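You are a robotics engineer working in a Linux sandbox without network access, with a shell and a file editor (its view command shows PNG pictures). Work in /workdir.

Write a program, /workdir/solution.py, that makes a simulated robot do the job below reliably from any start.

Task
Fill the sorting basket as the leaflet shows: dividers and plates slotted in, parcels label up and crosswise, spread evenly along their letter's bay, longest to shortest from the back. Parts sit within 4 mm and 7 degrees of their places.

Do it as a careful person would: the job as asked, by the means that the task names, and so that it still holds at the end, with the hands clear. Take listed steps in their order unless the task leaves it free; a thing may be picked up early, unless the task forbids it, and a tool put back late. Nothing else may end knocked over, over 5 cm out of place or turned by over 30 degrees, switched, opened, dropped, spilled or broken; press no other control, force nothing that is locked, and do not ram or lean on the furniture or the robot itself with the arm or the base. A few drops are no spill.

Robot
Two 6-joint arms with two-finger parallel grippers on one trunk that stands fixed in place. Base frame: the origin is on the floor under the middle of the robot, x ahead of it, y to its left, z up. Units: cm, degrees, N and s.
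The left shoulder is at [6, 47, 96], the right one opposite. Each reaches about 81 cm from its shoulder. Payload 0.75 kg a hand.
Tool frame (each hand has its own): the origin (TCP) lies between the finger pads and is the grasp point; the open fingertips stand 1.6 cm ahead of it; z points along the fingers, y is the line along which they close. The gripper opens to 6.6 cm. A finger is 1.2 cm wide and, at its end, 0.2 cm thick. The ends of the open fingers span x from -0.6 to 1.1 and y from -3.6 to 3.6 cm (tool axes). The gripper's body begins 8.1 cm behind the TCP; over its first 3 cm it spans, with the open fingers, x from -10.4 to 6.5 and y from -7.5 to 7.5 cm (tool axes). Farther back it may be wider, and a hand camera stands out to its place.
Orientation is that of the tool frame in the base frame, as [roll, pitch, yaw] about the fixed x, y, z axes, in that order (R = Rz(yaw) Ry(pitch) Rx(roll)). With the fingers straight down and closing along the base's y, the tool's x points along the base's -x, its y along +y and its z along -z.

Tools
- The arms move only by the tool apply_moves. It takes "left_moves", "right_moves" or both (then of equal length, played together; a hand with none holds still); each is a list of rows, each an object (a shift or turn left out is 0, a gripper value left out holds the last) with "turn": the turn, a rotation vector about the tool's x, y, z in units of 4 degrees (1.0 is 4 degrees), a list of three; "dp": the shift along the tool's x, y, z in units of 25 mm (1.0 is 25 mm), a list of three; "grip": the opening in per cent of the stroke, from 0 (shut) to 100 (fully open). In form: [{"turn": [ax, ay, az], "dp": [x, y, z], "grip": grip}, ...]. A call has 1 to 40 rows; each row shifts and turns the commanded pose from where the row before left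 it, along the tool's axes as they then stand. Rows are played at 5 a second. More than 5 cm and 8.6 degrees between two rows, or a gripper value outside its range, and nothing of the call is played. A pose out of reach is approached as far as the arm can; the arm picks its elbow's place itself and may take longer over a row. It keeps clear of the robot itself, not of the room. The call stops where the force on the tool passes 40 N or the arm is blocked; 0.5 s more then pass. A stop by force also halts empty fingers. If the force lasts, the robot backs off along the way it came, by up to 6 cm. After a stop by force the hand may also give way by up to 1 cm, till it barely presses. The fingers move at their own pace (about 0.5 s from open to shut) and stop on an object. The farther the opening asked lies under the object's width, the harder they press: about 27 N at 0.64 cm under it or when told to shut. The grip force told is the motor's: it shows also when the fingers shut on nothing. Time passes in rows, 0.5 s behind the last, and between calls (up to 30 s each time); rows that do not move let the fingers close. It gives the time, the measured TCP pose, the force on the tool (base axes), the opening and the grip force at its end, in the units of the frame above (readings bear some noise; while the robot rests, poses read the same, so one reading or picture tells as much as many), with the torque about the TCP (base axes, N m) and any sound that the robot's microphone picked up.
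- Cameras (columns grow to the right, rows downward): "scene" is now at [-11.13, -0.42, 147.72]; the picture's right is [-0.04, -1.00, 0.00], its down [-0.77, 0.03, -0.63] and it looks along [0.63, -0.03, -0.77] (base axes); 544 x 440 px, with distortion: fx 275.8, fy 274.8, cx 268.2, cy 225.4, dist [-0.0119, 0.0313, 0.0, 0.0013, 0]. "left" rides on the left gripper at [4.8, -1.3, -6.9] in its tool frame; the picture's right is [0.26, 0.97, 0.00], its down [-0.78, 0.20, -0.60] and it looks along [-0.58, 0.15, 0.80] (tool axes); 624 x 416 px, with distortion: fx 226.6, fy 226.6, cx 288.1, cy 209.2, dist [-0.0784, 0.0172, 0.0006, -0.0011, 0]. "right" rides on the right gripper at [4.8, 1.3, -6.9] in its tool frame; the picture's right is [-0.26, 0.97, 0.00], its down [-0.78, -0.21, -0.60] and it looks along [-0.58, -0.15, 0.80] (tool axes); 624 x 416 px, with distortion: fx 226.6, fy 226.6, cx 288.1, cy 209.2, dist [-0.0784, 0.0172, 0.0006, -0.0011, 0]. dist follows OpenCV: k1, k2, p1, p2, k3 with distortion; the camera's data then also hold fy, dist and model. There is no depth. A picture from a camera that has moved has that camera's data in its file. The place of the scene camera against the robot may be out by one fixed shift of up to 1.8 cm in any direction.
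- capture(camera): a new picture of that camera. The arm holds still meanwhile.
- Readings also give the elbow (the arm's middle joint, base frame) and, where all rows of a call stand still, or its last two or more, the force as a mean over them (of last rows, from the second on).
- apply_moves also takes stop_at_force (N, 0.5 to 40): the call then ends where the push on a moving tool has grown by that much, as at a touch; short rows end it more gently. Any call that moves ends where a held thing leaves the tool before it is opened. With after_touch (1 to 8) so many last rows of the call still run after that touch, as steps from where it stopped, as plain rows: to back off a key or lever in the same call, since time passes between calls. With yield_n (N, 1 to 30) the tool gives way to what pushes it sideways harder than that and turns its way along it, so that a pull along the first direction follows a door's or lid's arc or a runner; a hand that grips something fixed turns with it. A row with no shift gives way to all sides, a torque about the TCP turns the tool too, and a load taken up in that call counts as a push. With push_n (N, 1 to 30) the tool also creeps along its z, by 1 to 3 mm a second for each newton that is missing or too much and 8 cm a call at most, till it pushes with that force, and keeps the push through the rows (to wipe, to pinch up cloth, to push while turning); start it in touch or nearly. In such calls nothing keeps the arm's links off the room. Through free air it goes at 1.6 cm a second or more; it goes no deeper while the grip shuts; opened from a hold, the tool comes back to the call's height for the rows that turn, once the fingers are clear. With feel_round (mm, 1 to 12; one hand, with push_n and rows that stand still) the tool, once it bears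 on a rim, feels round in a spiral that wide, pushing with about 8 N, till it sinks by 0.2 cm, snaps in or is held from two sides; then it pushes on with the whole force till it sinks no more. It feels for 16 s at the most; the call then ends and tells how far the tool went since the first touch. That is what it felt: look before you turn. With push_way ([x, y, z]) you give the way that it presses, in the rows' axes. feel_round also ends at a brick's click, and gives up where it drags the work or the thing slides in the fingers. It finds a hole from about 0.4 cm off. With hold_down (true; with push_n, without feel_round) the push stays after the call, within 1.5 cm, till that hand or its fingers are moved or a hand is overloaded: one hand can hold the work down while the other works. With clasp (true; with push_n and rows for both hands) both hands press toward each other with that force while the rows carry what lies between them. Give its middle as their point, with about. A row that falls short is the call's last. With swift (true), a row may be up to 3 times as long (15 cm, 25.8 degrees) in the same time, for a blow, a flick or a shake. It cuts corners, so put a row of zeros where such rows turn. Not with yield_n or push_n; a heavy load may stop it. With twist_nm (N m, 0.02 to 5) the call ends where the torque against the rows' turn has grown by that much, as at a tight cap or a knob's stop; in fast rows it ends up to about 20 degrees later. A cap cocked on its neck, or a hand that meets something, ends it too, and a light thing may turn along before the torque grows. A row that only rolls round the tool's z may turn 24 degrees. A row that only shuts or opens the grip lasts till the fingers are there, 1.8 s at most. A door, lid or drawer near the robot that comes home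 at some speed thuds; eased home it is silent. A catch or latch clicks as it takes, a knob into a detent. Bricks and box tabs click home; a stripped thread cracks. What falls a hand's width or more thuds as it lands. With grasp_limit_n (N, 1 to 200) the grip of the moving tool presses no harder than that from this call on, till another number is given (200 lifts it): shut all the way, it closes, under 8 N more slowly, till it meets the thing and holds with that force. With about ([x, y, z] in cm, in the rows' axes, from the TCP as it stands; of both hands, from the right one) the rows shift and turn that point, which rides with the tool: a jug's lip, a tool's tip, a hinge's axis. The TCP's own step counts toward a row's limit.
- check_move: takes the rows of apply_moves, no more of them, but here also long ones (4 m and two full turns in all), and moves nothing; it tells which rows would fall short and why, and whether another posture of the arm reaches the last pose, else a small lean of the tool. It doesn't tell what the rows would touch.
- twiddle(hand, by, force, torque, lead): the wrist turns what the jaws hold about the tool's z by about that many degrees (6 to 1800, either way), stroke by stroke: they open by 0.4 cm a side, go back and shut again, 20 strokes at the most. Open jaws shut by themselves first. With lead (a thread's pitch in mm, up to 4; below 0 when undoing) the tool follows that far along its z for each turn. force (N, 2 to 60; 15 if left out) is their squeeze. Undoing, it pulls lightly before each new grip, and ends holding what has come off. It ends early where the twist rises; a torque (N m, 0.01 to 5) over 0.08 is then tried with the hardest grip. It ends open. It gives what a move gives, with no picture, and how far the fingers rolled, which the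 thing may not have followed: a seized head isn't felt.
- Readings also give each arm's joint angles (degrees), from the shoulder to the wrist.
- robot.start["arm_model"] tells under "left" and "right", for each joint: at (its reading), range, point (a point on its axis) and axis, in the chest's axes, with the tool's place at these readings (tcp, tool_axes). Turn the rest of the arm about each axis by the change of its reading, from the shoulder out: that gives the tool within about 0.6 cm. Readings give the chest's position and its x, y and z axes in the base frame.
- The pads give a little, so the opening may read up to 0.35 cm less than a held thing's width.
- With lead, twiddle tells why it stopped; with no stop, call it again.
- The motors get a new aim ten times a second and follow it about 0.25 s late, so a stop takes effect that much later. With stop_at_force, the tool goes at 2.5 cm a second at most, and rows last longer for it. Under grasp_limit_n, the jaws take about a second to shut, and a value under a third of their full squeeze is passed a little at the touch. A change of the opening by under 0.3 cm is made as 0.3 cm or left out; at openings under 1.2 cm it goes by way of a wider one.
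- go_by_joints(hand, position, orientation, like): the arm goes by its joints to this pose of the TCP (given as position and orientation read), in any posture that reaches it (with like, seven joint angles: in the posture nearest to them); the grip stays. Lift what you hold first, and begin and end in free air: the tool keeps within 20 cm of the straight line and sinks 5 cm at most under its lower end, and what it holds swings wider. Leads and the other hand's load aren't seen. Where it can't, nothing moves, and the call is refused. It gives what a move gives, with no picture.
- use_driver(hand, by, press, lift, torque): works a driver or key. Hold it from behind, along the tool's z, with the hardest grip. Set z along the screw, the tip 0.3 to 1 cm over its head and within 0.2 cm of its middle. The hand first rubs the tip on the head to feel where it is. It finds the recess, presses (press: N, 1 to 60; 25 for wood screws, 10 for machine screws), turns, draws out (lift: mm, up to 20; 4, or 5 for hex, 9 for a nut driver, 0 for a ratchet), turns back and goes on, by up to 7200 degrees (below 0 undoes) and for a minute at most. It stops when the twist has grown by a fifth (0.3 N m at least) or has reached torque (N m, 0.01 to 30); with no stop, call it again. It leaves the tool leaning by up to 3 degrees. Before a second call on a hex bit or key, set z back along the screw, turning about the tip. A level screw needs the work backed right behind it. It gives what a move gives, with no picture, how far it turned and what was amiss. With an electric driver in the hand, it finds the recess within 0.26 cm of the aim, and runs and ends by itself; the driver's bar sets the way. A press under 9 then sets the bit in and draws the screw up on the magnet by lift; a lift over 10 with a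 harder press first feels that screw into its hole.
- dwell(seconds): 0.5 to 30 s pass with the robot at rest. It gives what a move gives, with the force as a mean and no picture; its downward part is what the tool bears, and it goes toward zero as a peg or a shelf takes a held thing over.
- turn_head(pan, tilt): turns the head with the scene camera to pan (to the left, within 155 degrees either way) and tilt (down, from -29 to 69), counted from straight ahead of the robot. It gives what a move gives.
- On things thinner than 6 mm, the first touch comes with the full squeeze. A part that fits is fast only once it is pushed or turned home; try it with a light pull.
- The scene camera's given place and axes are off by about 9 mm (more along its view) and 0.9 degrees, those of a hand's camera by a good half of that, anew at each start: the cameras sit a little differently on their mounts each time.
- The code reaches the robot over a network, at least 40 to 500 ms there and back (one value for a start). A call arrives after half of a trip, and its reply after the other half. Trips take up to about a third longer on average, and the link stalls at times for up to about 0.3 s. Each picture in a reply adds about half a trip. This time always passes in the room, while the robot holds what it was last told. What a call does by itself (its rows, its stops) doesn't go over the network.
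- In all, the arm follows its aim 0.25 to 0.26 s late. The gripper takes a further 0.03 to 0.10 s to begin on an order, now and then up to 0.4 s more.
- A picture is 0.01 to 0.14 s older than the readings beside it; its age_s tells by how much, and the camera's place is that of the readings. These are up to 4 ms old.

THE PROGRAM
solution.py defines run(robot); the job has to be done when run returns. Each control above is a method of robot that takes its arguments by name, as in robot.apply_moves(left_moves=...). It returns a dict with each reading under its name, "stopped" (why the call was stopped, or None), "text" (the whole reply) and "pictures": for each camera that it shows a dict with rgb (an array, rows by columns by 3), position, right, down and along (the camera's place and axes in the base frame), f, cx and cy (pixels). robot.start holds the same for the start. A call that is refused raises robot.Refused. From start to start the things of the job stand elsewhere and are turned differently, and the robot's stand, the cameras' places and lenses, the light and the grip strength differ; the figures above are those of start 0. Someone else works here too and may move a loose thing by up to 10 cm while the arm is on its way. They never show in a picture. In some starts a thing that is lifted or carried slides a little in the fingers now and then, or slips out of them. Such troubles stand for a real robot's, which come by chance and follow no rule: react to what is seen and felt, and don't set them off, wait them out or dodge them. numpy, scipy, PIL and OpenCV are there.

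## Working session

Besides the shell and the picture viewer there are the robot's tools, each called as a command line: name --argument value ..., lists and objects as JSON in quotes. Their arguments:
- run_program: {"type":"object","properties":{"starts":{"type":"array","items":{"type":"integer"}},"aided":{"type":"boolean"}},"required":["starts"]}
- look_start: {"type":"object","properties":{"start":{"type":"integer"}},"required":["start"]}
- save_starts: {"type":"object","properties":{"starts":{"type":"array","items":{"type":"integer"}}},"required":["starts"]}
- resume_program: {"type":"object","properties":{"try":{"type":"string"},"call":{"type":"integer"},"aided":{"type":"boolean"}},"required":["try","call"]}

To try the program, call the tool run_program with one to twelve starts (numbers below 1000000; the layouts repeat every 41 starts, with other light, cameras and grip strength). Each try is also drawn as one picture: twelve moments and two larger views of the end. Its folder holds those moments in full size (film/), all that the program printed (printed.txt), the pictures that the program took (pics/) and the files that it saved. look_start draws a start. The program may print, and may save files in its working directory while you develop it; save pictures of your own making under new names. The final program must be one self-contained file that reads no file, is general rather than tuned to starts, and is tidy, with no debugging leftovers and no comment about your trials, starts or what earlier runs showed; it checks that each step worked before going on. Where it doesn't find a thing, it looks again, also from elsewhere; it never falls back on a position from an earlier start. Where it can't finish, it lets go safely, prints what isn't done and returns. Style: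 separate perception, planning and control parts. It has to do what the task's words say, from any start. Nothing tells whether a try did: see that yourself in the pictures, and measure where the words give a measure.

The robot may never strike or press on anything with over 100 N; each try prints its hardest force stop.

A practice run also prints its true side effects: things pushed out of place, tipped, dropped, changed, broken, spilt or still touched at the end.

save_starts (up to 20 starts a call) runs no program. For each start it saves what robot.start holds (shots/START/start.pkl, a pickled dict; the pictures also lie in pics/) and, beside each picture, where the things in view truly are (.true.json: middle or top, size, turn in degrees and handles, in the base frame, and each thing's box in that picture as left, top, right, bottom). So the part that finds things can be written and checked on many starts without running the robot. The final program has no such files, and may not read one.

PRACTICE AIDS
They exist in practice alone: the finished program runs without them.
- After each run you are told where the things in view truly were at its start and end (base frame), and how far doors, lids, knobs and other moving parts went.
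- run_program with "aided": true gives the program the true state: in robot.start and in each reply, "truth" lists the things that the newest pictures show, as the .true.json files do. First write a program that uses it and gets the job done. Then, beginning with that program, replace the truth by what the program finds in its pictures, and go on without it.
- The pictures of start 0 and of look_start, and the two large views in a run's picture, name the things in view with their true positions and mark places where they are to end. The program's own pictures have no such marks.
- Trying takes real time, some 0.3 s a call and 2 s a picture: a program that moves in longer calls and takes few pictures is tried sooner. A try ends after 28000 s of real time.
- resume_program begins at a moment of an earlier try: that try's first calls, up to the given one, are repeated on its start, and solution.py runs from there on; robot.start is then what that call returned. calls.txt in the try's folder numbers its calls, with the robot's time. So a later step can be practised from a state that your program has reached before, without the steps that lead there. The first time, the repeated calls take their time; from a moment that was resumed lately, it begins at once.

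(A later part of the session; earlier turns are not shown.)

```bash
cd /workdir && cat src/40_views.py
```

```text
# ======================================================================================================================
# Perception: pictures and outlines
# ======================================================================================================================

class View:
    """A picture together with the pose of the camera that took it."""

    def __init__(self, picture, hand=None, opening=0.0):
        self.rgb = np.asarray(picture["rgb"])
        self.focal = np.array([picture["f"], picture.get("fy", picture["f"])])
        self.middle = np.array([picture["cx"], picture["cy"]])
        self.lens = np.asarray(picture.get("dist", np.zeros(5)), float)
        axes = Rotation.from_matrix(np.column_stack([picture["right"], picture["down"], picture["along"]]))
        self.told_pose = self.pose = make_pose(axes.as_matrix(), picture["position"])
        self.hand, self.opening = hand, opening
        self.tool = self.joints = None
        self.board_tint = None  # how the board looks to this camera
        self.free = np.ones(self.rgb.shape[:2], np.uint8)

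    def __hash__(self):
        return id(self.rgb)

    def __eq__(self, view):
        """Views of one picture share what is computed from its pixels."""
        return self.rgb is view.rgb

    @property
    def matrix(self):
        return np.array([[self.focal[0], 0, self.middle[0]], [0, self.focal[1], self.middle[1]], [0, 0, 1]])

    def flatten(self, points):
        """Where points of the room fall in an ideal camera of focal length 1."""
        local = apply(inverse(self.pose), points)
        return local[..., :2] / np.maximum(local[..., 2:], 1e-3)

    def project(self, points):
        x, y = np.moveaxis(np.clip(self.flatten(points), -5, 5), -1, 0)
        k1, k2, p1, p2, k3 = self.lens
        r2 = np.minimum(x * x + y * y, 4.0)
        gain = 1 + r2 * (k1 + r2 * (k2 + r2 * k3))
        bent = np.stack([x * gain + 2 * p1 * x * y + p2 * (r2 + 2 * x * x),
                         y * gain + 2 * p2 * x * y + p1 * (r2 + 2 * y * y)], axis=-1)
        return bent * self.focal + self.middle

    def on_level(self, pixels, z):
        """Where the rays through these pixels meet a level plane."""
        flat = cv2.undistortPointsIter(np.asarray(pixels, float).reshape(-1, 1, 2), self.matrix, self.lens, None, None,
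                                       (cv2.TERM_CRITERIA_COUNT, 20, 0))[:, 0]
        rays = np.column_stack([flat, np.ones(len(flat))]) @ self.pose[:3, :3].T
        return self.pose[:3, 3] + rays * ((z - self.pose[2, 3]) / np.minimum(rays[:, 2], -1e-3))[:, None]

    def cover(self, points, margin=0):
        """The pixels that the hull of these points covers."""
        mask = np.zeros(self.free.shape, np.uint8)
        ahead = points[apply(inverse(self.pose), points)[:, 2] > 0.3]
        if len(ahead) > 2:
            hull = cv2.convexHull(np.round(self.project(ahead) * 8).astype(np.int32))
            cv2.fillConvexPoly(mask, hull, 1, shift=3)
            if margin:
                cv2.polylines(mask, [hull], True, 1, thickness=2 * margin, shift=3)
        return mask

    def mask_fingers(self):
        self.free = self.unmasked().past_fingers(self.tool, self.opening, margin=5).free

    def without(self, pixels):
        view = copy.copy(self)
        view.free = self.free * (pixels == 0)
        return view

    def past_fingers(self, tool, opening, margin):
        """This view without the pixels that the fingers of a tool cover."""
        fingers = np.split(apply(tool, finger_points(opening)), 2)
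        return self.without(sum(self.cover(finger, margin) for finger in fingers))

    def unmasked(self):
        view = copy.copy(self)
        view.free = np.ones_like(self.free)
        return view

    def down_to(self, level, relief):
        """This view without the pixels whose rays meet something known before they come down to a level."""
        height, width = self.free.shape
        ends = self.on_level(np.column_stack(grid(np.arange(1, height, 3), np.arange(1, width, 3))[::-1]), level)
        shares = np.arange(0.05, 13, 0.35)[:, None, None] / max(self.pose[2, 3] - level, 1.0)
        rays = ends + shares.clip(0, 1) * (self.pose[:3, 3] - ends)
        hidden = (relief.at(rays) >= rays[..., 2]).any(axis=0).reshape((height + 1) // 3, -1).astype(np.uint8)
        return self.without(cv2.resize(hidden, (width, height), interpolation=cv2.INTER_NEAREST))


def sample(image, pixels):
    """The values of a one-channel image at these pixels, and 0 outside it."""
    flat = pixels.reshape(-1, 2)
    values = ndimage.map_coordinates(image, (flat[:, 1], flat[:, 0]), order=1, output=np.float32)
    return values.reshape(pixels.shape[:-1])


@functools.lru_cache(maxsize=4)
def smoothed(view, sigma):
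    return cv2.GaussianBlur(view.rgb.astype(np.float32), (0, 0), sigma)


def redness(view, sigma=0.8):
    """About 1 on the basket and 0 on everything else."""
    red, green, blue = cv2.split(smoothed(view, sigma))
    return np.clip(((red - green) / (red + green + 8) - 0.12) / 0.16, 0, 1) * (blue < red)


def outline_samples(view, points, count):
    """Points of the room that lie evenly round the outline of a hull, with the outward directions in the picture."""
    flat = view.flatten(points)
    order = cv2.convexHull((flat * 1000).astype(np.float32), returnPoints=False)[:, 0]
    order = np.r_[order, order[0]]
    along = np.r_[0, np.cumsum(np.linalg.norm(np.diff(flat[order], axis=0), axis=1) + 1e-9)]
    stations = (np.arange(count) + 0.5) / count * along[-1]
    here, ahead = (np.column_stack([np.interp(stations + lead, along, axis) for axis in points[order].T])
                   for lead in (0, along[-1] * 1e-4))
    tangent = unit(view.project(ahead) - view.project(here) + 1e-12)
    return here, np.column_stack([tangent[:, 1], -tangent[:, 0]])


def find_edges(view, evidence, points, reach, count):
    """Looks across a hull's outline for the step in the evidence. Gives points, normals, edge pixels and contrasts."""
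    here, normals = outline_samples(view, points, count)
    pixels = view.project(here)
    scale = view.focal[0] / np.linalg.norm(here - view.pose[:3, 3], axis=1)
    offsets = np.maximum(reach * scale, 3.0)[:, None] * np.linspace(-1, 1, 25)
    lines = pixels[:, None] + offsets[..., None] * normals[:, None]
    seen = sample(view.free, lines) > 0.99
    values = np.where(seen, sample(evidence, lines) - 0.5, 0)
    step = np.argmax(np.cumsum(values, axis=1) - 0.002 * abs(np.arange(25) - 12), axis=1).clip(0, 23)
    rows, inside = np.arange(count), np.arange(25) <= step[:, None]
    before, after = values[rows, step], values[rows, step + 1]
    share = np.clip(before / np.maximum(before - after, 1e-6), 0, 1)
    found = offsets[rows, step] + share * (offsets[:, 1] - offsets[:, 0])
    contrast = np.minimum((values * inside).sum(1) / (step + 1), -(values * ~inside).sum(1) / (24 - step)) * 2
    visible = seen[:, 8:17].all(axis=1)
    contrast = np.where(seen[rows, step] & seen[rows, step + 1] & (step > 0) & (step < 23), contrast.clip(0, 1), 0)
    return here[visible], normals[visible], (pixels + found[:, None] * normals)[visible], contrast[visible]


@dataclass
class Fit:
    pose: np.ndarray
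    score: float  # 1 for a perfect match
    seen: float  # the share that is visible


def refine(misfit, pose, doubt, frame, stages):
    """Moves a pose until its misfit is least, stage by stage. Gives the pose and the last gaps and weights.

    The doubt tells how far it may plausibly shift along and turn about the axes of the frame. For a stack of poses the
    misfit gives the gaps of each, in units beyond which a gap is an outlier, and the weights of the gaps.
    """
    centre = make_pose(frame[:3, :3], pose[:3, 3])
    doubt, change = np.asarray(doubt, float), np.zeros(6)
    nudge = np.diag(np.minimum(1.0, np.repeat([0.02, 0.3], 3) / doubt))

    def moved(vector):
        return centre @ from_vector(vector * doubt) @ inverse(centre) @ pose

    for stage in stages:
        gaps, weights = misfit(np.array([moved(change + vector) for vector in (np.zeros(6), *nudge)]), stage)
        slope, step = (gaps[0] - gaps[1:]).T / np.diag(nudge), np.zeros(6)
        for _ in range(4):
            robust = weights / (1 + (gaps[0] - slope @ step) ** 2)
            step = np.linalg.solve((slope.T * robust) @ slope + np.eye(6), (slope.T * robust) @ gaps[0] - change)
        change = change + step
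    return moved(change), gaps[0] - slope @ step, weights


def fit_outline(views, evidences, shape, pose, doubt, reaches=(1.0, 0.6, 0.4, 0.3, 0.3), frame=np.eye(4), count=60,
                lowest=0.0):
    """Moves a convex shape until its outline, from the lowest level up, lies on the evidence's edges in all views."""
    def misfit(poses, reach):
        gaps, weights = [], []
        for view, evidence in zip(views, evidences):
            found = find_edges(view, evidence, apply(poses[0], shape), reach, count)
            here, normals, edges, contrast = (each[found[0][:, 2] > lowest] for each in found)
            size = np.linalg.norm(here - view.pose[:3, 3], axis=1) / view.focal[0]
            gap = ((edges - view.project(apply(poses @ inverse(poses[0]), here))) * normals).sum(axis=-1) * size
            gaps.append(gap / (0.4 * reach))
            weights.append(contrast * (0.2 * reach) ** 2 / (0.12 ** 2 + size ** 2))
        return np.hstack(gaps), np.concatenate(weights)

    pose, gaps, weights = refine(misfit, pose, doubt, frame, reaches)
    whole = sum((outline_samples(view, apply(pose, shape), count)[0][:, 2] > lowest).sum() for view in views)
    on_edge = (weights > 0) * np.exp(-(gaps * 0.4 * reaches[-1] / 0.2) ** 2)
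    return Fit(pose, on_edge.mean() if len(gaps) else 0.0, len(gaps) / max(whole, 1))
```

```bash
cd /workdir && ls && wc -l src/*.py && cat src/64_handling.py
```

```text
__pycache__
dev
mont.py
pics
runs
shots
show_all.py
show_truth.py
solution.py
src
src_016
src_017
src_018
src_023
src_024
src_025
src_026
src_028
src_030
src_031
src_037
start0
tmp
   134 src/10_geometry.py
   148 src/20_robot.py
   136 src/30_kit.py
   113 src/35_world.py
   191 src/40_views.py
   247 src/42_basket.py
   374 src/44_parts.py
    75 src/50_routes.py
   414 src/52_grips.py
   121 src/54_basket_plans.py
   191 src/60_arm.py
   106 src/62_rig.py
   229 src/63_eyes.py
   280 src/64_handling.py
   167 src/70_job.py
  2926 total
# ======================================================================================================================
# Control: taking, passing, placing and inserting parts
# ======================================================================================================================

SQUEEZE = {"parcel": 15.0, "plate": 200.0, "divider": 200.0}
LIGHT_SQUEEZE = 6.0
AS_PLANNED = (0.4, 5.0)  # how far things may lie from where a plan has them


def centred(part, grip, opening):
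    """The grip after the fingers have pushed the part to their middle, and squared it up unless it has stuck askew."""
    axis = np.argmax(abs(grip[:3, 1]))
    closing = np.eye(3)[axis] * np.sign(grip[axis, 1])
    squaring = np.cross(grip[:3, 1], closing) * (opening < part.size[axis] + 0.15)
    rotation = Rotation.from_rotvec(squaring).as_matrix() @ grip[:3, :3]
    return make_pose(rotation, apply(grip, [PAD])[0] * (closing == 0) - rotation @ PAD)


class Handler:
    """Carries out the steps of a plan. A step ends early where a look shows that the plan no longer holds."""

    def __init__(self, rig, eyes):
        self.rig, self.eyes, self.world = rig, eyes, rig.world
        self.drag_lead = collections.defaultdict(shift)  # how far beyond its place each parcel has to be dragged

    def _check_hold(self, hand):
        held = self.rig.held[hand]
        if not held.fits(self.rig.arms[hand].opening):
            raise Trouble(f"the {held.part.name} has slipped out of the fingers")

    def _shut_on(self, hand, part, pose, width, origin):
        """Shuts the fingers on a part that is at a pose. Tells whether they hold it."""
        arm = self.rig.arms[hand]
        grip = inverse(pose) @ arm.tool
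        arm.grip(0, SQUEEZE[part.kind])
        held = Held(part, centred(part, grip, arm.opening), width, origin)
        self.rig.held[hand] = held if held.fits(arm.opening) else None
        return self.rig.held[hand] is not None

    def _withdraw(self, reach):
        arm = self.rig.arms[reach.hand]
        self.rig.held[reach.hand] = None
        arm.grip(reach.opening)
        arm.through(way_up(arm.tool, reach.lift)[1:])

    def _straddle(self, part, reach):
        """Brings the open fingers round a part. Gives the tool's aim, or None if the part is not as planned."""
        rig, hand, arm = self.rig, reach.hand, self.rig.arms[reach.hand]
        rig.open(hand)
        rig.go(hand, way_up(reach.tool, reach.lift)[-1])
        if not self.eyes.confirm(part, hand) or not alike(self.world.poses[part], reach.pose, *AS_PLANNED):
            return None
        way = way_up(self.world.poses[part] @ inverse(reach.pose) @ reach.tool, reach.lift)
        rig.open(hand, reach.opening)
        arm.through(way[-2:2:-1], 2.5)
        arm.settle(way[3], (0.25, 0.25, 0.4, 2, 2, 2), tries=3)
        arm.through(way[2::-1], 1.5)
        arm.settle(way[0], (0.2, 0.2, 0.15, 1.5, 1.5, 1.0), tries=3)
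        return way[0]

    def _leave(self, part, reach, pose):
        """Lets go of a part at a pose, and measures where it has come to rest."""
        self.world.poses[part] = pose
        self._withdraw(reach)
        self.rig.open(reach.hand)
        self.eyes.measure(part, self.eyes.picture(reach.hand))

    def pick(self, part, reach):
        if self._straddle(part, reach) is None:
            return
        arm, origin = self.rig.arms[reach.hand], self.world.poses[part]
        self.world.forget(part)
        if not self._shut_on(reach.hand, part, origin, reach.width, origin):
            self._withdraw(reach)
            raise Trouble(f"the fingers missed the {part.name}")
        way = way_up(arm.tool, reach.lift, part)
        if not arm.draw_up(min(SLOT_DEPTH[part.kind], reach.lift - 2)):
            self._leave(part, reach, origin)
            raise Trouble(f"the {part.name} sticks")
        arm.through(way[way[:, 2, 3] > arm.tool[2, 3] + 0.3], 1.5)

    def drag(self, part, reach):
        """Takes light hold of a parcel that lies near its place, and drags it there."""
        world, arm, aim = self.world, self.rig.arms[reach.hand], self._straddle(part, reach)
        if aim is None:
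            return
        grip = inverse(world.poses[part]) @ aim
        along = (inverse(aim) @ arm.tool)[:3, 3] * [1, 0, 1]
        goal = self.drag_lead[part] @ world.target(part) @ grip @ shift(*along)
        arm.grip(0, LIGHT_SQUEEZE)
        arm.line(goal, 0.7, free=False)
        arm.settle(goal, (0.07, 0.07, 0.2, 2, 2, 1.2), inverse(grip)[:3, 3], free=False)
        self._leave(part, reach, world.target(part))
        if world.in_place(part, 0.7, 10.0):
            self.drag_lead[part] = shift(*0.7 * (world.target(part) - world.poses[part])[:2, 3]) @ self.drag_lead[part]

    def put(self, reach):
        """Sets the held part down or slots it in, and measures where it has come to rest."""
        rig, world, hand, arm = self.rig, self.world, reach.hand, self.rig.arms[reach.hand]
        held, basket, inside = rig.held[hand], world.basket, world.in_basket(reach.pose)
        part = held.part

        def look(looker):
            """Gives the part's place and the tool's pose for it, as they now are."""
            self._check_hold(hand)
            view = self.eyes.check_grip(hand, looker)
            if inside:
                self.eyes.track_basket(view)
            moved = world.basket @ inverse(basket) if inside else np.eye(4)
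            return moved @ reach.pose, moved @ reach.tool @ inverse(reach.grip) @ held.final_grip

        rig.go(hand, way_up(reach.tool, reach.lift, part)[-1])
        pose, tool = look(hand)
        if not alike(tool, reach.tool, *AS_PLANNED):
            return
        way, above = way_up(tool, reach.lift, part), shift(z=SLOT_DEPTH[part.kind] + 0.8) @ tool
        arm.through([*way[way[:, 2, 3] > above[2, 3] + 1][-2::-1], above])
        middle = inverse(held.grip)[:3, 3]
        arm.settle(above, (0.2, 0.2, 0.3, 2, 2, 2), middle, tries=3)
        if part.kind == "parcel":
            pose, tool = look(hand)
            arm.line(shift(z=0.12) @ tool, 1.0)
            arm.settle(shift(z=0.12) @ tool, (0.1, 0.1, 0.12, 2, 2, 1.5), middle)
        else:
            looker = other(hand) if part.kind == "plate" and self.eyes.watch(hand) else hand
            pose = self._insert(reach, Entry.best(rig.obstacles(hand), hand, pose, held), looker, look)
            rig.park(other(hand))
        self._leave(part, reach, pose)

    def _insert(self, reach, entry, looker, look):
        """Dips the held part at the likeliest places of its slot until it goes in. Gives the slot's pose."""
        arm, held = self.rig.arms[reach.hand], self.rig.held[reach.hand]
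        search = SlotSearch(held.part, entry.tilt != 0)
        if entry.tilt:
            arm.line(shift(z=0.3) @ entry.tools(reach.pose, held)[0])
        for _ in range(12):
            seat, tool = look(looker)
            if not alike(tool, reach.tool, 1.0, 7.0):
                raise Trouble(f"the {held.part.name} has turned in the fingers")
            aim, to_lead = seat @ search.best_guess(), inverse(held.grip) @ entry.lead
            over, mouth, inside, *squaring = entry.tools(aim, held)
            arm.line(over, 1.0, free=False)
            arm.settle(over, (0.08, 0.08, 0.2, 0.8, 0.8, 0.5), to_lead[:3, 3], tries=5)
            arm.line(mouth, 0.7, free=False)
            met = inverse(seat) @ arm.tool @ to_lead
            if not arm.sinks([inside], 0.4):
                search.failed_at(met)
            elif ((not entry.tilt or arm.sinks(squaring, 0.5)) and self._push_home(reach.hand, aim)
                  and self._is_seated(reach.hand, looker, seat)):
                return seat
            if held.pivots:
                arm.grip(0)
            arm.line(shift(z=(over - arm.tool)[2, 3] + 0.2) @ arm.tool, 1.0, free=False)
        raise Trouble(f"the {held.part.name} does not go in")

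    def _push_home(self, hand, slot):
        """Takes a part that has entered its slot down to the bottom. Tells whether it got there."""
        arm, held = self.rig.arms[hand], self.rig.held[hand]
        if held.pivots:
            arm.grip(0, LIGHT_SQUEEZE)
        return arm.sinks([shift(z=-0.25) @ slot @ held.final_grip], 0.25 + 0.25 * SLOT_DEPTH[held.part.kind])

    def _is_seated(self, hand, looker, seat):
        """Whether a part that has gone down is in its slot, rather than beside it."""
        arm, held = self.rig.arms[hand], self.rig.held[hand]
        arm.relax()
        if looker == hand:
            return True
        pose = self.eyes.held_pose(self.eyes.picture(looker), hand, lowest=seat[2, 3] - 0.8)
        pose = arm.tool @ inverse(held.final_grip) if pose is None else pose
        return (abs(apply(inverse(seat) @ pose, [(0, 0, -1.2)])[0, :2]) < (0.7, 0.42)).all()

    def hand_over(self, giver, step):
        rig, taker, held = self.rig, step.hand, self.rig.held[giver]
        arm, planned = rig.arms[taker], held.grip
        rig.go(giver, step.pose @ held.grip)
        rig.open(taker)
        rig.route(taker, solve_joints(taker, step.pose @ step.grip @ shift(z=-HANDOVER_BACK)))
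        self._check_hold(giver)
        self.eyes.check_grip(giver)
        self.eyes.check_grip(giver, looker=taker)
        if not alike(held.grip, planned, *AS_PLANNED):
            return
        pose, leaver = rig.arms[giver].tool @ inverse(held.grip), taker
        tool = pose @ step.grip
        rig.open(taker, min(step.width + 2 * HANDOVER_GAP, FULL_OPENING))
        try:
            arm.line(tool @ shift(z=-3.0), 2.0)
            arm.settle(tool @ shift(z=-3.0), (0.2, 0.2, 0.2, 2, 2, 2), tries=3)
            arm.line(tool, 1.2)
            arm.settle(tool, (0.15, 0.15, 0.15, 2, 2, 2), tries=3)
            if not self._shut_on(taker, held.part, pose, step.width, held.origin):
                raise Trouble(f"the {taker} hand missed the {held.part.name}")
            leaver = giver
        finally:
            rig.held[leaver] = None
            rig.arms[leaver].grip((held if leaver == giver else step).width + 2 * HANDOVER_GAP)
            rig.arms[leaver].line(rig.arms[leaver].tool @ shift(z=-HANDOVER_BACK), 2.0)

    def slide_basket(self, goal, tolerance):
        """Slides the basket by its front rim until it is within a length and an angle of the goal."""
        rig, world, before = self.rig, self.world, self.world.basket
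        grips = {hand: rim_grip(hand, before, goal) for hand in HANDS}
        rig.park(*HANDS)
        for hand, grip in grips.items():
            rig.open(hand, 4.5)
            rig.route(hand, solve_joints(hand, before @ grip @ shift(z=-RIM_BACK)))
            self.eyes.track_basket(self.eyes.picture(hand))
        if not alike(world.basket, before, 1.0, 3.0):
            raise Trouble("the basket has moved")
        with contextlib.ExitStack() as afterwards:
            for hand, arm in rig.arms.items():
                arm.line(world.basket @ grips[hand])
                afterwards.callback(self._leave_rim, hand)
                arm.settle(world.basket @ grips[hand], (0.15, 0.15, 0.15, 2, 2, 1))
            for arm in rig.arms.values():
                arm.grip(0)
                afterwards.callback(arm.relax)
                if abs(arm.opening - RIM_WIDTH) > 0.6:
                    raise Trouble("the fingers missed the basket's rim")
            self._steer_basket(goal, tolerance)
        self.eyes.relocate_basket()

    def _steer_basket(self, goal, tolerance):
        """Moves the held basket in ever shorter stretches, for friction lets it be steered only while it slides.

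        A pulled basket chatters and shakes its parcels about, unless it is pressed down a little and drawn briskly.
        """
        world, arms = self.world, self.rig.arms.values()
        way = (goal - world.basket)[:2, 3] @ goal[:2, 0]
        ahead, pace, short = goal[:2, 0] * np.sign(way + 1e-9), 0.5, 0.3
        if way < -1 and any(world.in_basket(world.poses[part]) for part in PARCELS if part in world.poses):
            play(self.rig.robot, {arm: arm.commands_under_load(shift(z=[-0.6])) for arm in arms})
            pace, short = 1.5, 0.0
        for count in range(12):
            if alike(world.basket, goal, *np.multiply(tolerance, max(count / 3, 1))):
                return
            left = max((goal - world.basket)[:2, 3] @ ahead, 0.0)
            motions = blend(world.basket, shift(*-ahead * min(short * left, 3.0)) @ goal, pace) @ inverse(world.basket)
            before = [arm.tool for arm in arms]
            play(self.rig.robot, {arm: arm.commands_under_load(motions) for arm in arms})
            world.move_basket(carried_along(world.basket, before, [arm.tool for arm in arms]))
            self.eyes.track_basket_by_both()

    def _leave_rim(self, hand):
        arm = self.rig.arms[hand]
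        arm.grip(4.5)
        arm.line(arm.tool @ shift(z=-RIM_BACK))
        self.rig.open(hand)

    def back_off(self):
        """After trouble: notes a part that is no longer held, and lifts the hands clear of what is round them."""
        rig = self.rig
        for hand, arm in rig.arms.items():
            arm.slack.distrust()
            if held := rig.held[hand]:
                arm.grip(0, SQUEEZE[held.part.kind])
                if not held.fits(arm.opening):
                    self.world.last_seen[held.part] = (arm.tool @ inverse(held.grip))[:3, 3]
                    rig.held[hand] = held = None
            if Obstacles(self.world).clearance(apply(arm.tool, rig.points(hand))) < 2.2 or arm.tool[2, 3] < 84:
                arm.through(way_up(arm.tool, 10.0, held and held.part)[1:], 1.5)
            if not held:
                rig.open(hand)

    def lay_down(self, hand):
        """Lowers the held part, however it is held, to the freest place on the hand's side of the board."""
        arm, held = self.rig.arms[hand], self.rig.held[hand]
        x, y, yaw = grid(range(-12, 1, 3), SIDE[hand] * np.arange(28, 39, 3), (-90, 0, 90))
        tools = self.world.board @ flat_pose(x, y, 24, yaw) @ turn("y", 180)
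        points = apply(tools, self.rig.points(hand))
        rooms = (points[..., 2] - Obstacles(self.world).at(points)[..., -2]).min(axis=1) - 0.5
        best = np.argmax(rooms - joint_cost(solve_joints(hand, tools[:, None])))
        self.rig.go(hand, tools[best])
        with contextlib.suppress(Trouble):
            arm.line(shift(z=-rooms[best]) @ tools[best], 1.0, free=False, stop_at_force=12)
        self.world.last_seen[held.part] = arm.tool[:3, 3]
        self._withdraw(Reach(hand, None, held.grip, held.width, arm.tool, held.width + 1.5, 10.0))
```

```bash
cd /workdir && cat src/63_eyes.py
```

```text
# ======================================================================================================================
# Control: where to look
# ======================================================================================================================

class Eyes:
    """Takes the cameras to what has to be seen, and enters what they show in the world."""

    SURVEY = {"left": ((-11, 29), (-11, 41), (1, 41), (1, 29), (13, 29), (13, 41)),
              "right": ((-11, -28), (-8, -38), (8, -38), (2, -27), (12, -27))}  # on the board

    def __init__(self, rig):
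        self.rig = rig
        self.tints = {}
        self.scene_error = np.eye(4)
        self.vouched_for = set()  # parts that have just been seen well

    @property
    def world(self):
        return self.rig.world

    def picture(self, hand):
        view = View(self.rig.robot.capture(camera=hand)["pictures"][hand], hand, self.rig.arms[hand].opening)
        view.board_tint = self.tints.get(hand)
        return self.rig.calibration.correct(view)

    def overview(self):
        return View(self.rig.robot.capture(camera="scene")["pictures"]["scene"])

    def look_at(self, point, hands=HANDS, earlier=(), lowest=0.0):
        """A near and steep picture of a point, from another side than the earlier ones, or None."""
        choices = []
        for hand in hands:
            options = self.rig.viewpoints(hand, point, (22, 26, 31), lowest)
            costs = 0.2 * options.distance + 0.002 * options.tilt ** 2
            for view in earlier:
                costs = costs + 8 * ramp(options.sight @ unit(point - view.pose[:3, 3]), 0.85, 1.0)
            choices.append((costs.min(initial=np.inf) + 3 * self.rig.parked(hand), hand, options, costs))
        for _, hand, options, costs in sorted(choices, key=lambda choice: choice[0]):
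            if self.rig.go_to_view(hand, options, costs):
                return self.picture(hand)
        return None

    # The basket

    def find_basket(self):
        """Finds the basket, and learns from its floor where the hands and their cameras truly are."""
        rig, rough = self.rig, spot_basket(View(self.rig.robot.start["pictures"]["scene"]))
        for pan, tilt in ((0, 50), (15, 45), (-15, 45), (0, 60)):
            if rough is None:
                rig.robot.turn_head(pan=pan, tilt=tilt)
                rough = spot_basket(self.overview())
        if rough is None:
            raise Trouble("the basket is not to be seen")
        rig.world = World(rough)
        rig.park(*HANDS)
        for hand in HANDS:
            rig.open(hand)
        if self.study_floor(7, doubt=5.0, lowest=BASKET_FLOOR + 18) < 4:
            raise Trouble("a hand's camera does not make out the basket's floor")
        for hand in 2 * HANDS:
            basket = rig.calibration.add_fingers(hand)
            if basket is not None:
                self.world.basket = basket
        self.world.home = self.world.basket
        self.scene_error = self.world.basket @ inverse(rough)

    def study_floor(self, count, doubt, lowest=0.0):
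        """Refines the calibration by looks at the basket's floor. Tells how many were good for the worse hand."""
        self.rig.calibration.new_basket_place(self.world.basket)
        return min([self._study_floor(hand, count, doubt, lowest) for hand in sorted(HANDS, key=self.rig.parked)])

    def _study_floor(self, hand, count, doubt, lowest):
        calibration, good = self.rig.calibration, 0
        tried = [sighting.view.joints for sighting, _ in calibration.sightings if sighting.view.hand == hand]
        spots = itertools.cycle(((0, 0), (4, 8), (4, -8), (-4, 6), (-4, -6)))
        for spot in itertools.islice(spots, 2 * count + 2):
            options = self.rig.viewpoints(hand, (self.world.basket @ shift(*spot))[:3, 3], (22, 26, 30, 35), lowest)
            novelty = np.min([np.linalg.norm((options.joints - joints) * [2, 1.5, 1, 1, 1, 0.5], axis=1)
                              for joints in tried] + [np.full(len(options.joints), 90.0)], axis=0)
            costs = 0.3 * options.distance + 0.002 * options.tilt ** 2 - 0.1 * novelty
            if not self.rig.go_to_view(hand, options, costs):
                continue
            view = self.picture(hand)
            tried.append(view.joints)
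            sighting = sight_floor(view, self.world.basket, doubt if good < 3 else 1.5)
            basket = calibration.add(sighting) if sighting and sighting.certain else None
            if basket is not None:
                self.world.move_basket(basket)
                good += 1
                if good == count:
                    break
        return good

    def track_basket(self, view, **options):
        """Corrects the basket's pose from a view. Tells whether the view showed it."""
        basket = sight_basket(view, self.world.basket, **options)
        if basket is not None:
            self.world.move_basket(basket)
        return basket is not None

    def track_basket_by_both(self):
        """Corrects the basket's pose by the mean of what both hands' cameras show."""
        poses = [sight_basket(self.picture(hand), self.world.basket, doubt=0.5, trust=6.0) for hand in HANDS]
        if poses := [pose for pose in poses if pose is not None]:
            self.world.move_basket(levelled(np.mean(poses, axis=0), BASKET_FLOOR))

    def relocate_basket(self):
        """Finds the basket anew, first from afar and then from near by. Gives the last view."""
        self.rig.park(*HANDS)
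        rough, views = spot_basket(self.overview()), []
        if rough is not None and not alike(self.scene_error @ rough, self.world.basket, 2.0, 6.0):
            self.world.move_basket(self.scene_error @ rough)
        for spot in ((0, 0), (-5, 0), (-3, 11), (-3, -11), (4, 11), (4, -11)):
            if view := self.look_at((self.world.basket @ shift(*spot))[:3, 3], earlier=views):
                views.append(view)
                if self.track_basket(view, trust=0.0):
                    return view
        if not (views and self.track_basket(views[0])):
            raise Trouble("the basket's floor is not to be seen")
        return views[0]

    # Parts at rest

    def missing(self):
        held = [held.part for held in self.rig.held.values() if held]
        return [part for part in PARTS if part not in self.world.poses and part not in held]

    def survey(self):
        """Finds the parts on the board on both sides of the basket, and the leaflet behind it."""
        world, zones = self.world, []
        for hand in sorted(HANDS, key=self.rig.parked):
            points = apply(world.board, [(x, y, 3.0) for x, y in self.SURVEY[hand]])
            views = list(filter(None, (self.look_at(point, [hand], lowest=BOARD_TOP + 15) for point in points)))
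            if not views:
                raise Trouble(f"the {hand} hand's camera does not get to see the board")
            self.tints[hand] = board_tint(views, world)
            for view in views:
                view.board_tint = self.tints[hand]
            zones.append(Zone(views, (world.board @ shift(0, 34 * SIDE[hand]))[:3, 3], 26.0))
        self.rig.park(*HANDS)
        world.leaflet_side = leaflet_side(self.overview(), inverse(self.scene_error) @ world.board)
        find_parts(zones, PARTS, world)
        world.add_stands()
        world.sort_dividers()

    def search(self, part, near):
        """Looks for a part round a point, and then all over the table. Tells whether it is found."""
        world = self.world
        if part.kind != "parcel" and world.in_basket(shift(*near)) and world.is_vacant(world.target(part)):
            world.poses[part] = world.target(part)
            self.measure(part)
            if part in world.poses:
                return True
        spots = apply(world.board, np.column_stack(grid((-12, 2, 16, 28), range(-49, 50, 14), (0,))))
        spots = spots[world.on_table(spots)]
        spots = spots[np.argsort(np.linalg.norm((spots - near)[:, :2], axis=1))]
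        return any(self._find_at(part, spot) for spot in (near, *spots))

    def _find_at(self, part, spot):
        spot, views = np.r_[spot[:2], self.world.ground(spot) + 3.0], []
        while len(views) < 3 and (view := self.look_at(spot, earlier=views)):
            views.append(view)
        if views:
            find_parts([Zone(views, spot, 12.0)], self.missing(), self.world)
        if part in self.world.poses:
            self.vouched_for.add(part)
        return part in self.world.poses

    def confirm(self, part, hand):
        """Corrects the pose of the part under a hand. Tells whether it is there, and else takes a better look."""
        view, vouched_for = self.picture(hand), part in self.vouched_for
        self.vouched_for.discard(part)
        if self.world.in_basket(self.world.poses[part]):
            self.track_basket(view)
        pose = refit_resting(view, part, self.world)
        if pose is not None:
            self.world.poses[part] = pose
        elif not vouched_for:
            self.measure(part)
            self.vouched_for |= {part} & self.world.poses.keys()
        return pose is not None or vouched_for

    def measure(self, part, view=None):
        """Measures where a part lies, in a view or in better ones. Forgets it if it is gone. Gives the last view."""
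        world, views = self.world, []
        for looks in range(3):
            if looks or not view:
                view = self.look_at(world.poses[part][:3, 3], earlier=views) or view
                views += [view] if view else []
            if view and (not world.in_basket(world.poses[part]) or self.track_basket(view) or looks == 2):
                pose = refit_resting(view, part, world)
                if pose is not None:
                    world.settle(part, pose)
                    return view
        world.forget(part)
        return view

    # Parts in the hand

    def watch(self, hand):
        """Brings the free hand's camera to see the face, an edge and the foot of a held plate. Tells whether it did."""
        looker, held = other(hand), self.rig.held[hand]
        pose = self.rig.arms[hand].tool @ inverse(held.grip)
        self.rig.open(looker)
        near_corner = (shift(y=2.0 * SIDE[looker]) @ pose @ shift(z=-2.2))[:3, 3]
        options = self.rig.viewpoints(looker, near_corner, (19, 23, 28))
        costs = 0.15 * options.distance + 10 * ((abs(options.sight @ pose[:3, :3]) - 0.57) ** 2).sum(axis=1)
        costs[options.sight[:, 1] * SIDE[looker] > -0.25] = np.inf
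        return self.rig.go_to_view(looker, options, costs + 2.0 * (options.sight[:, 0] < 0))

    def held_pose(self, view, hand, lowest=0.0):
        """Where a view shows the part that a hand holds, or None. A plate has to be seen from the other hand."""
        held, arm = self.rig.held[hand], self.rig.arms[hand]
        pose = arm.tool @ inverse(held.grip)
        if held.part.kind == "parcel":
            return refit_held_parcel(view, held.part, pose, arm.tool)
        if held.part.kind == "plate" and view.hand != hand:
            return refit_held_plate(view, held.part, pose, arm.tool, arm.opening, lowest)
        return None

    def check_grip(self, hand, looker=None):
        """Corrects what is known of how a hand holds its part. Gives the picture."""
        view = self.picture(looker or hand)
        pose = self.held_pose(view, hand)
        if pose is not None:
            self.rig.held[hand].grip = inverse(pose) @ self.rig.arms[hand].tool
        return view
```

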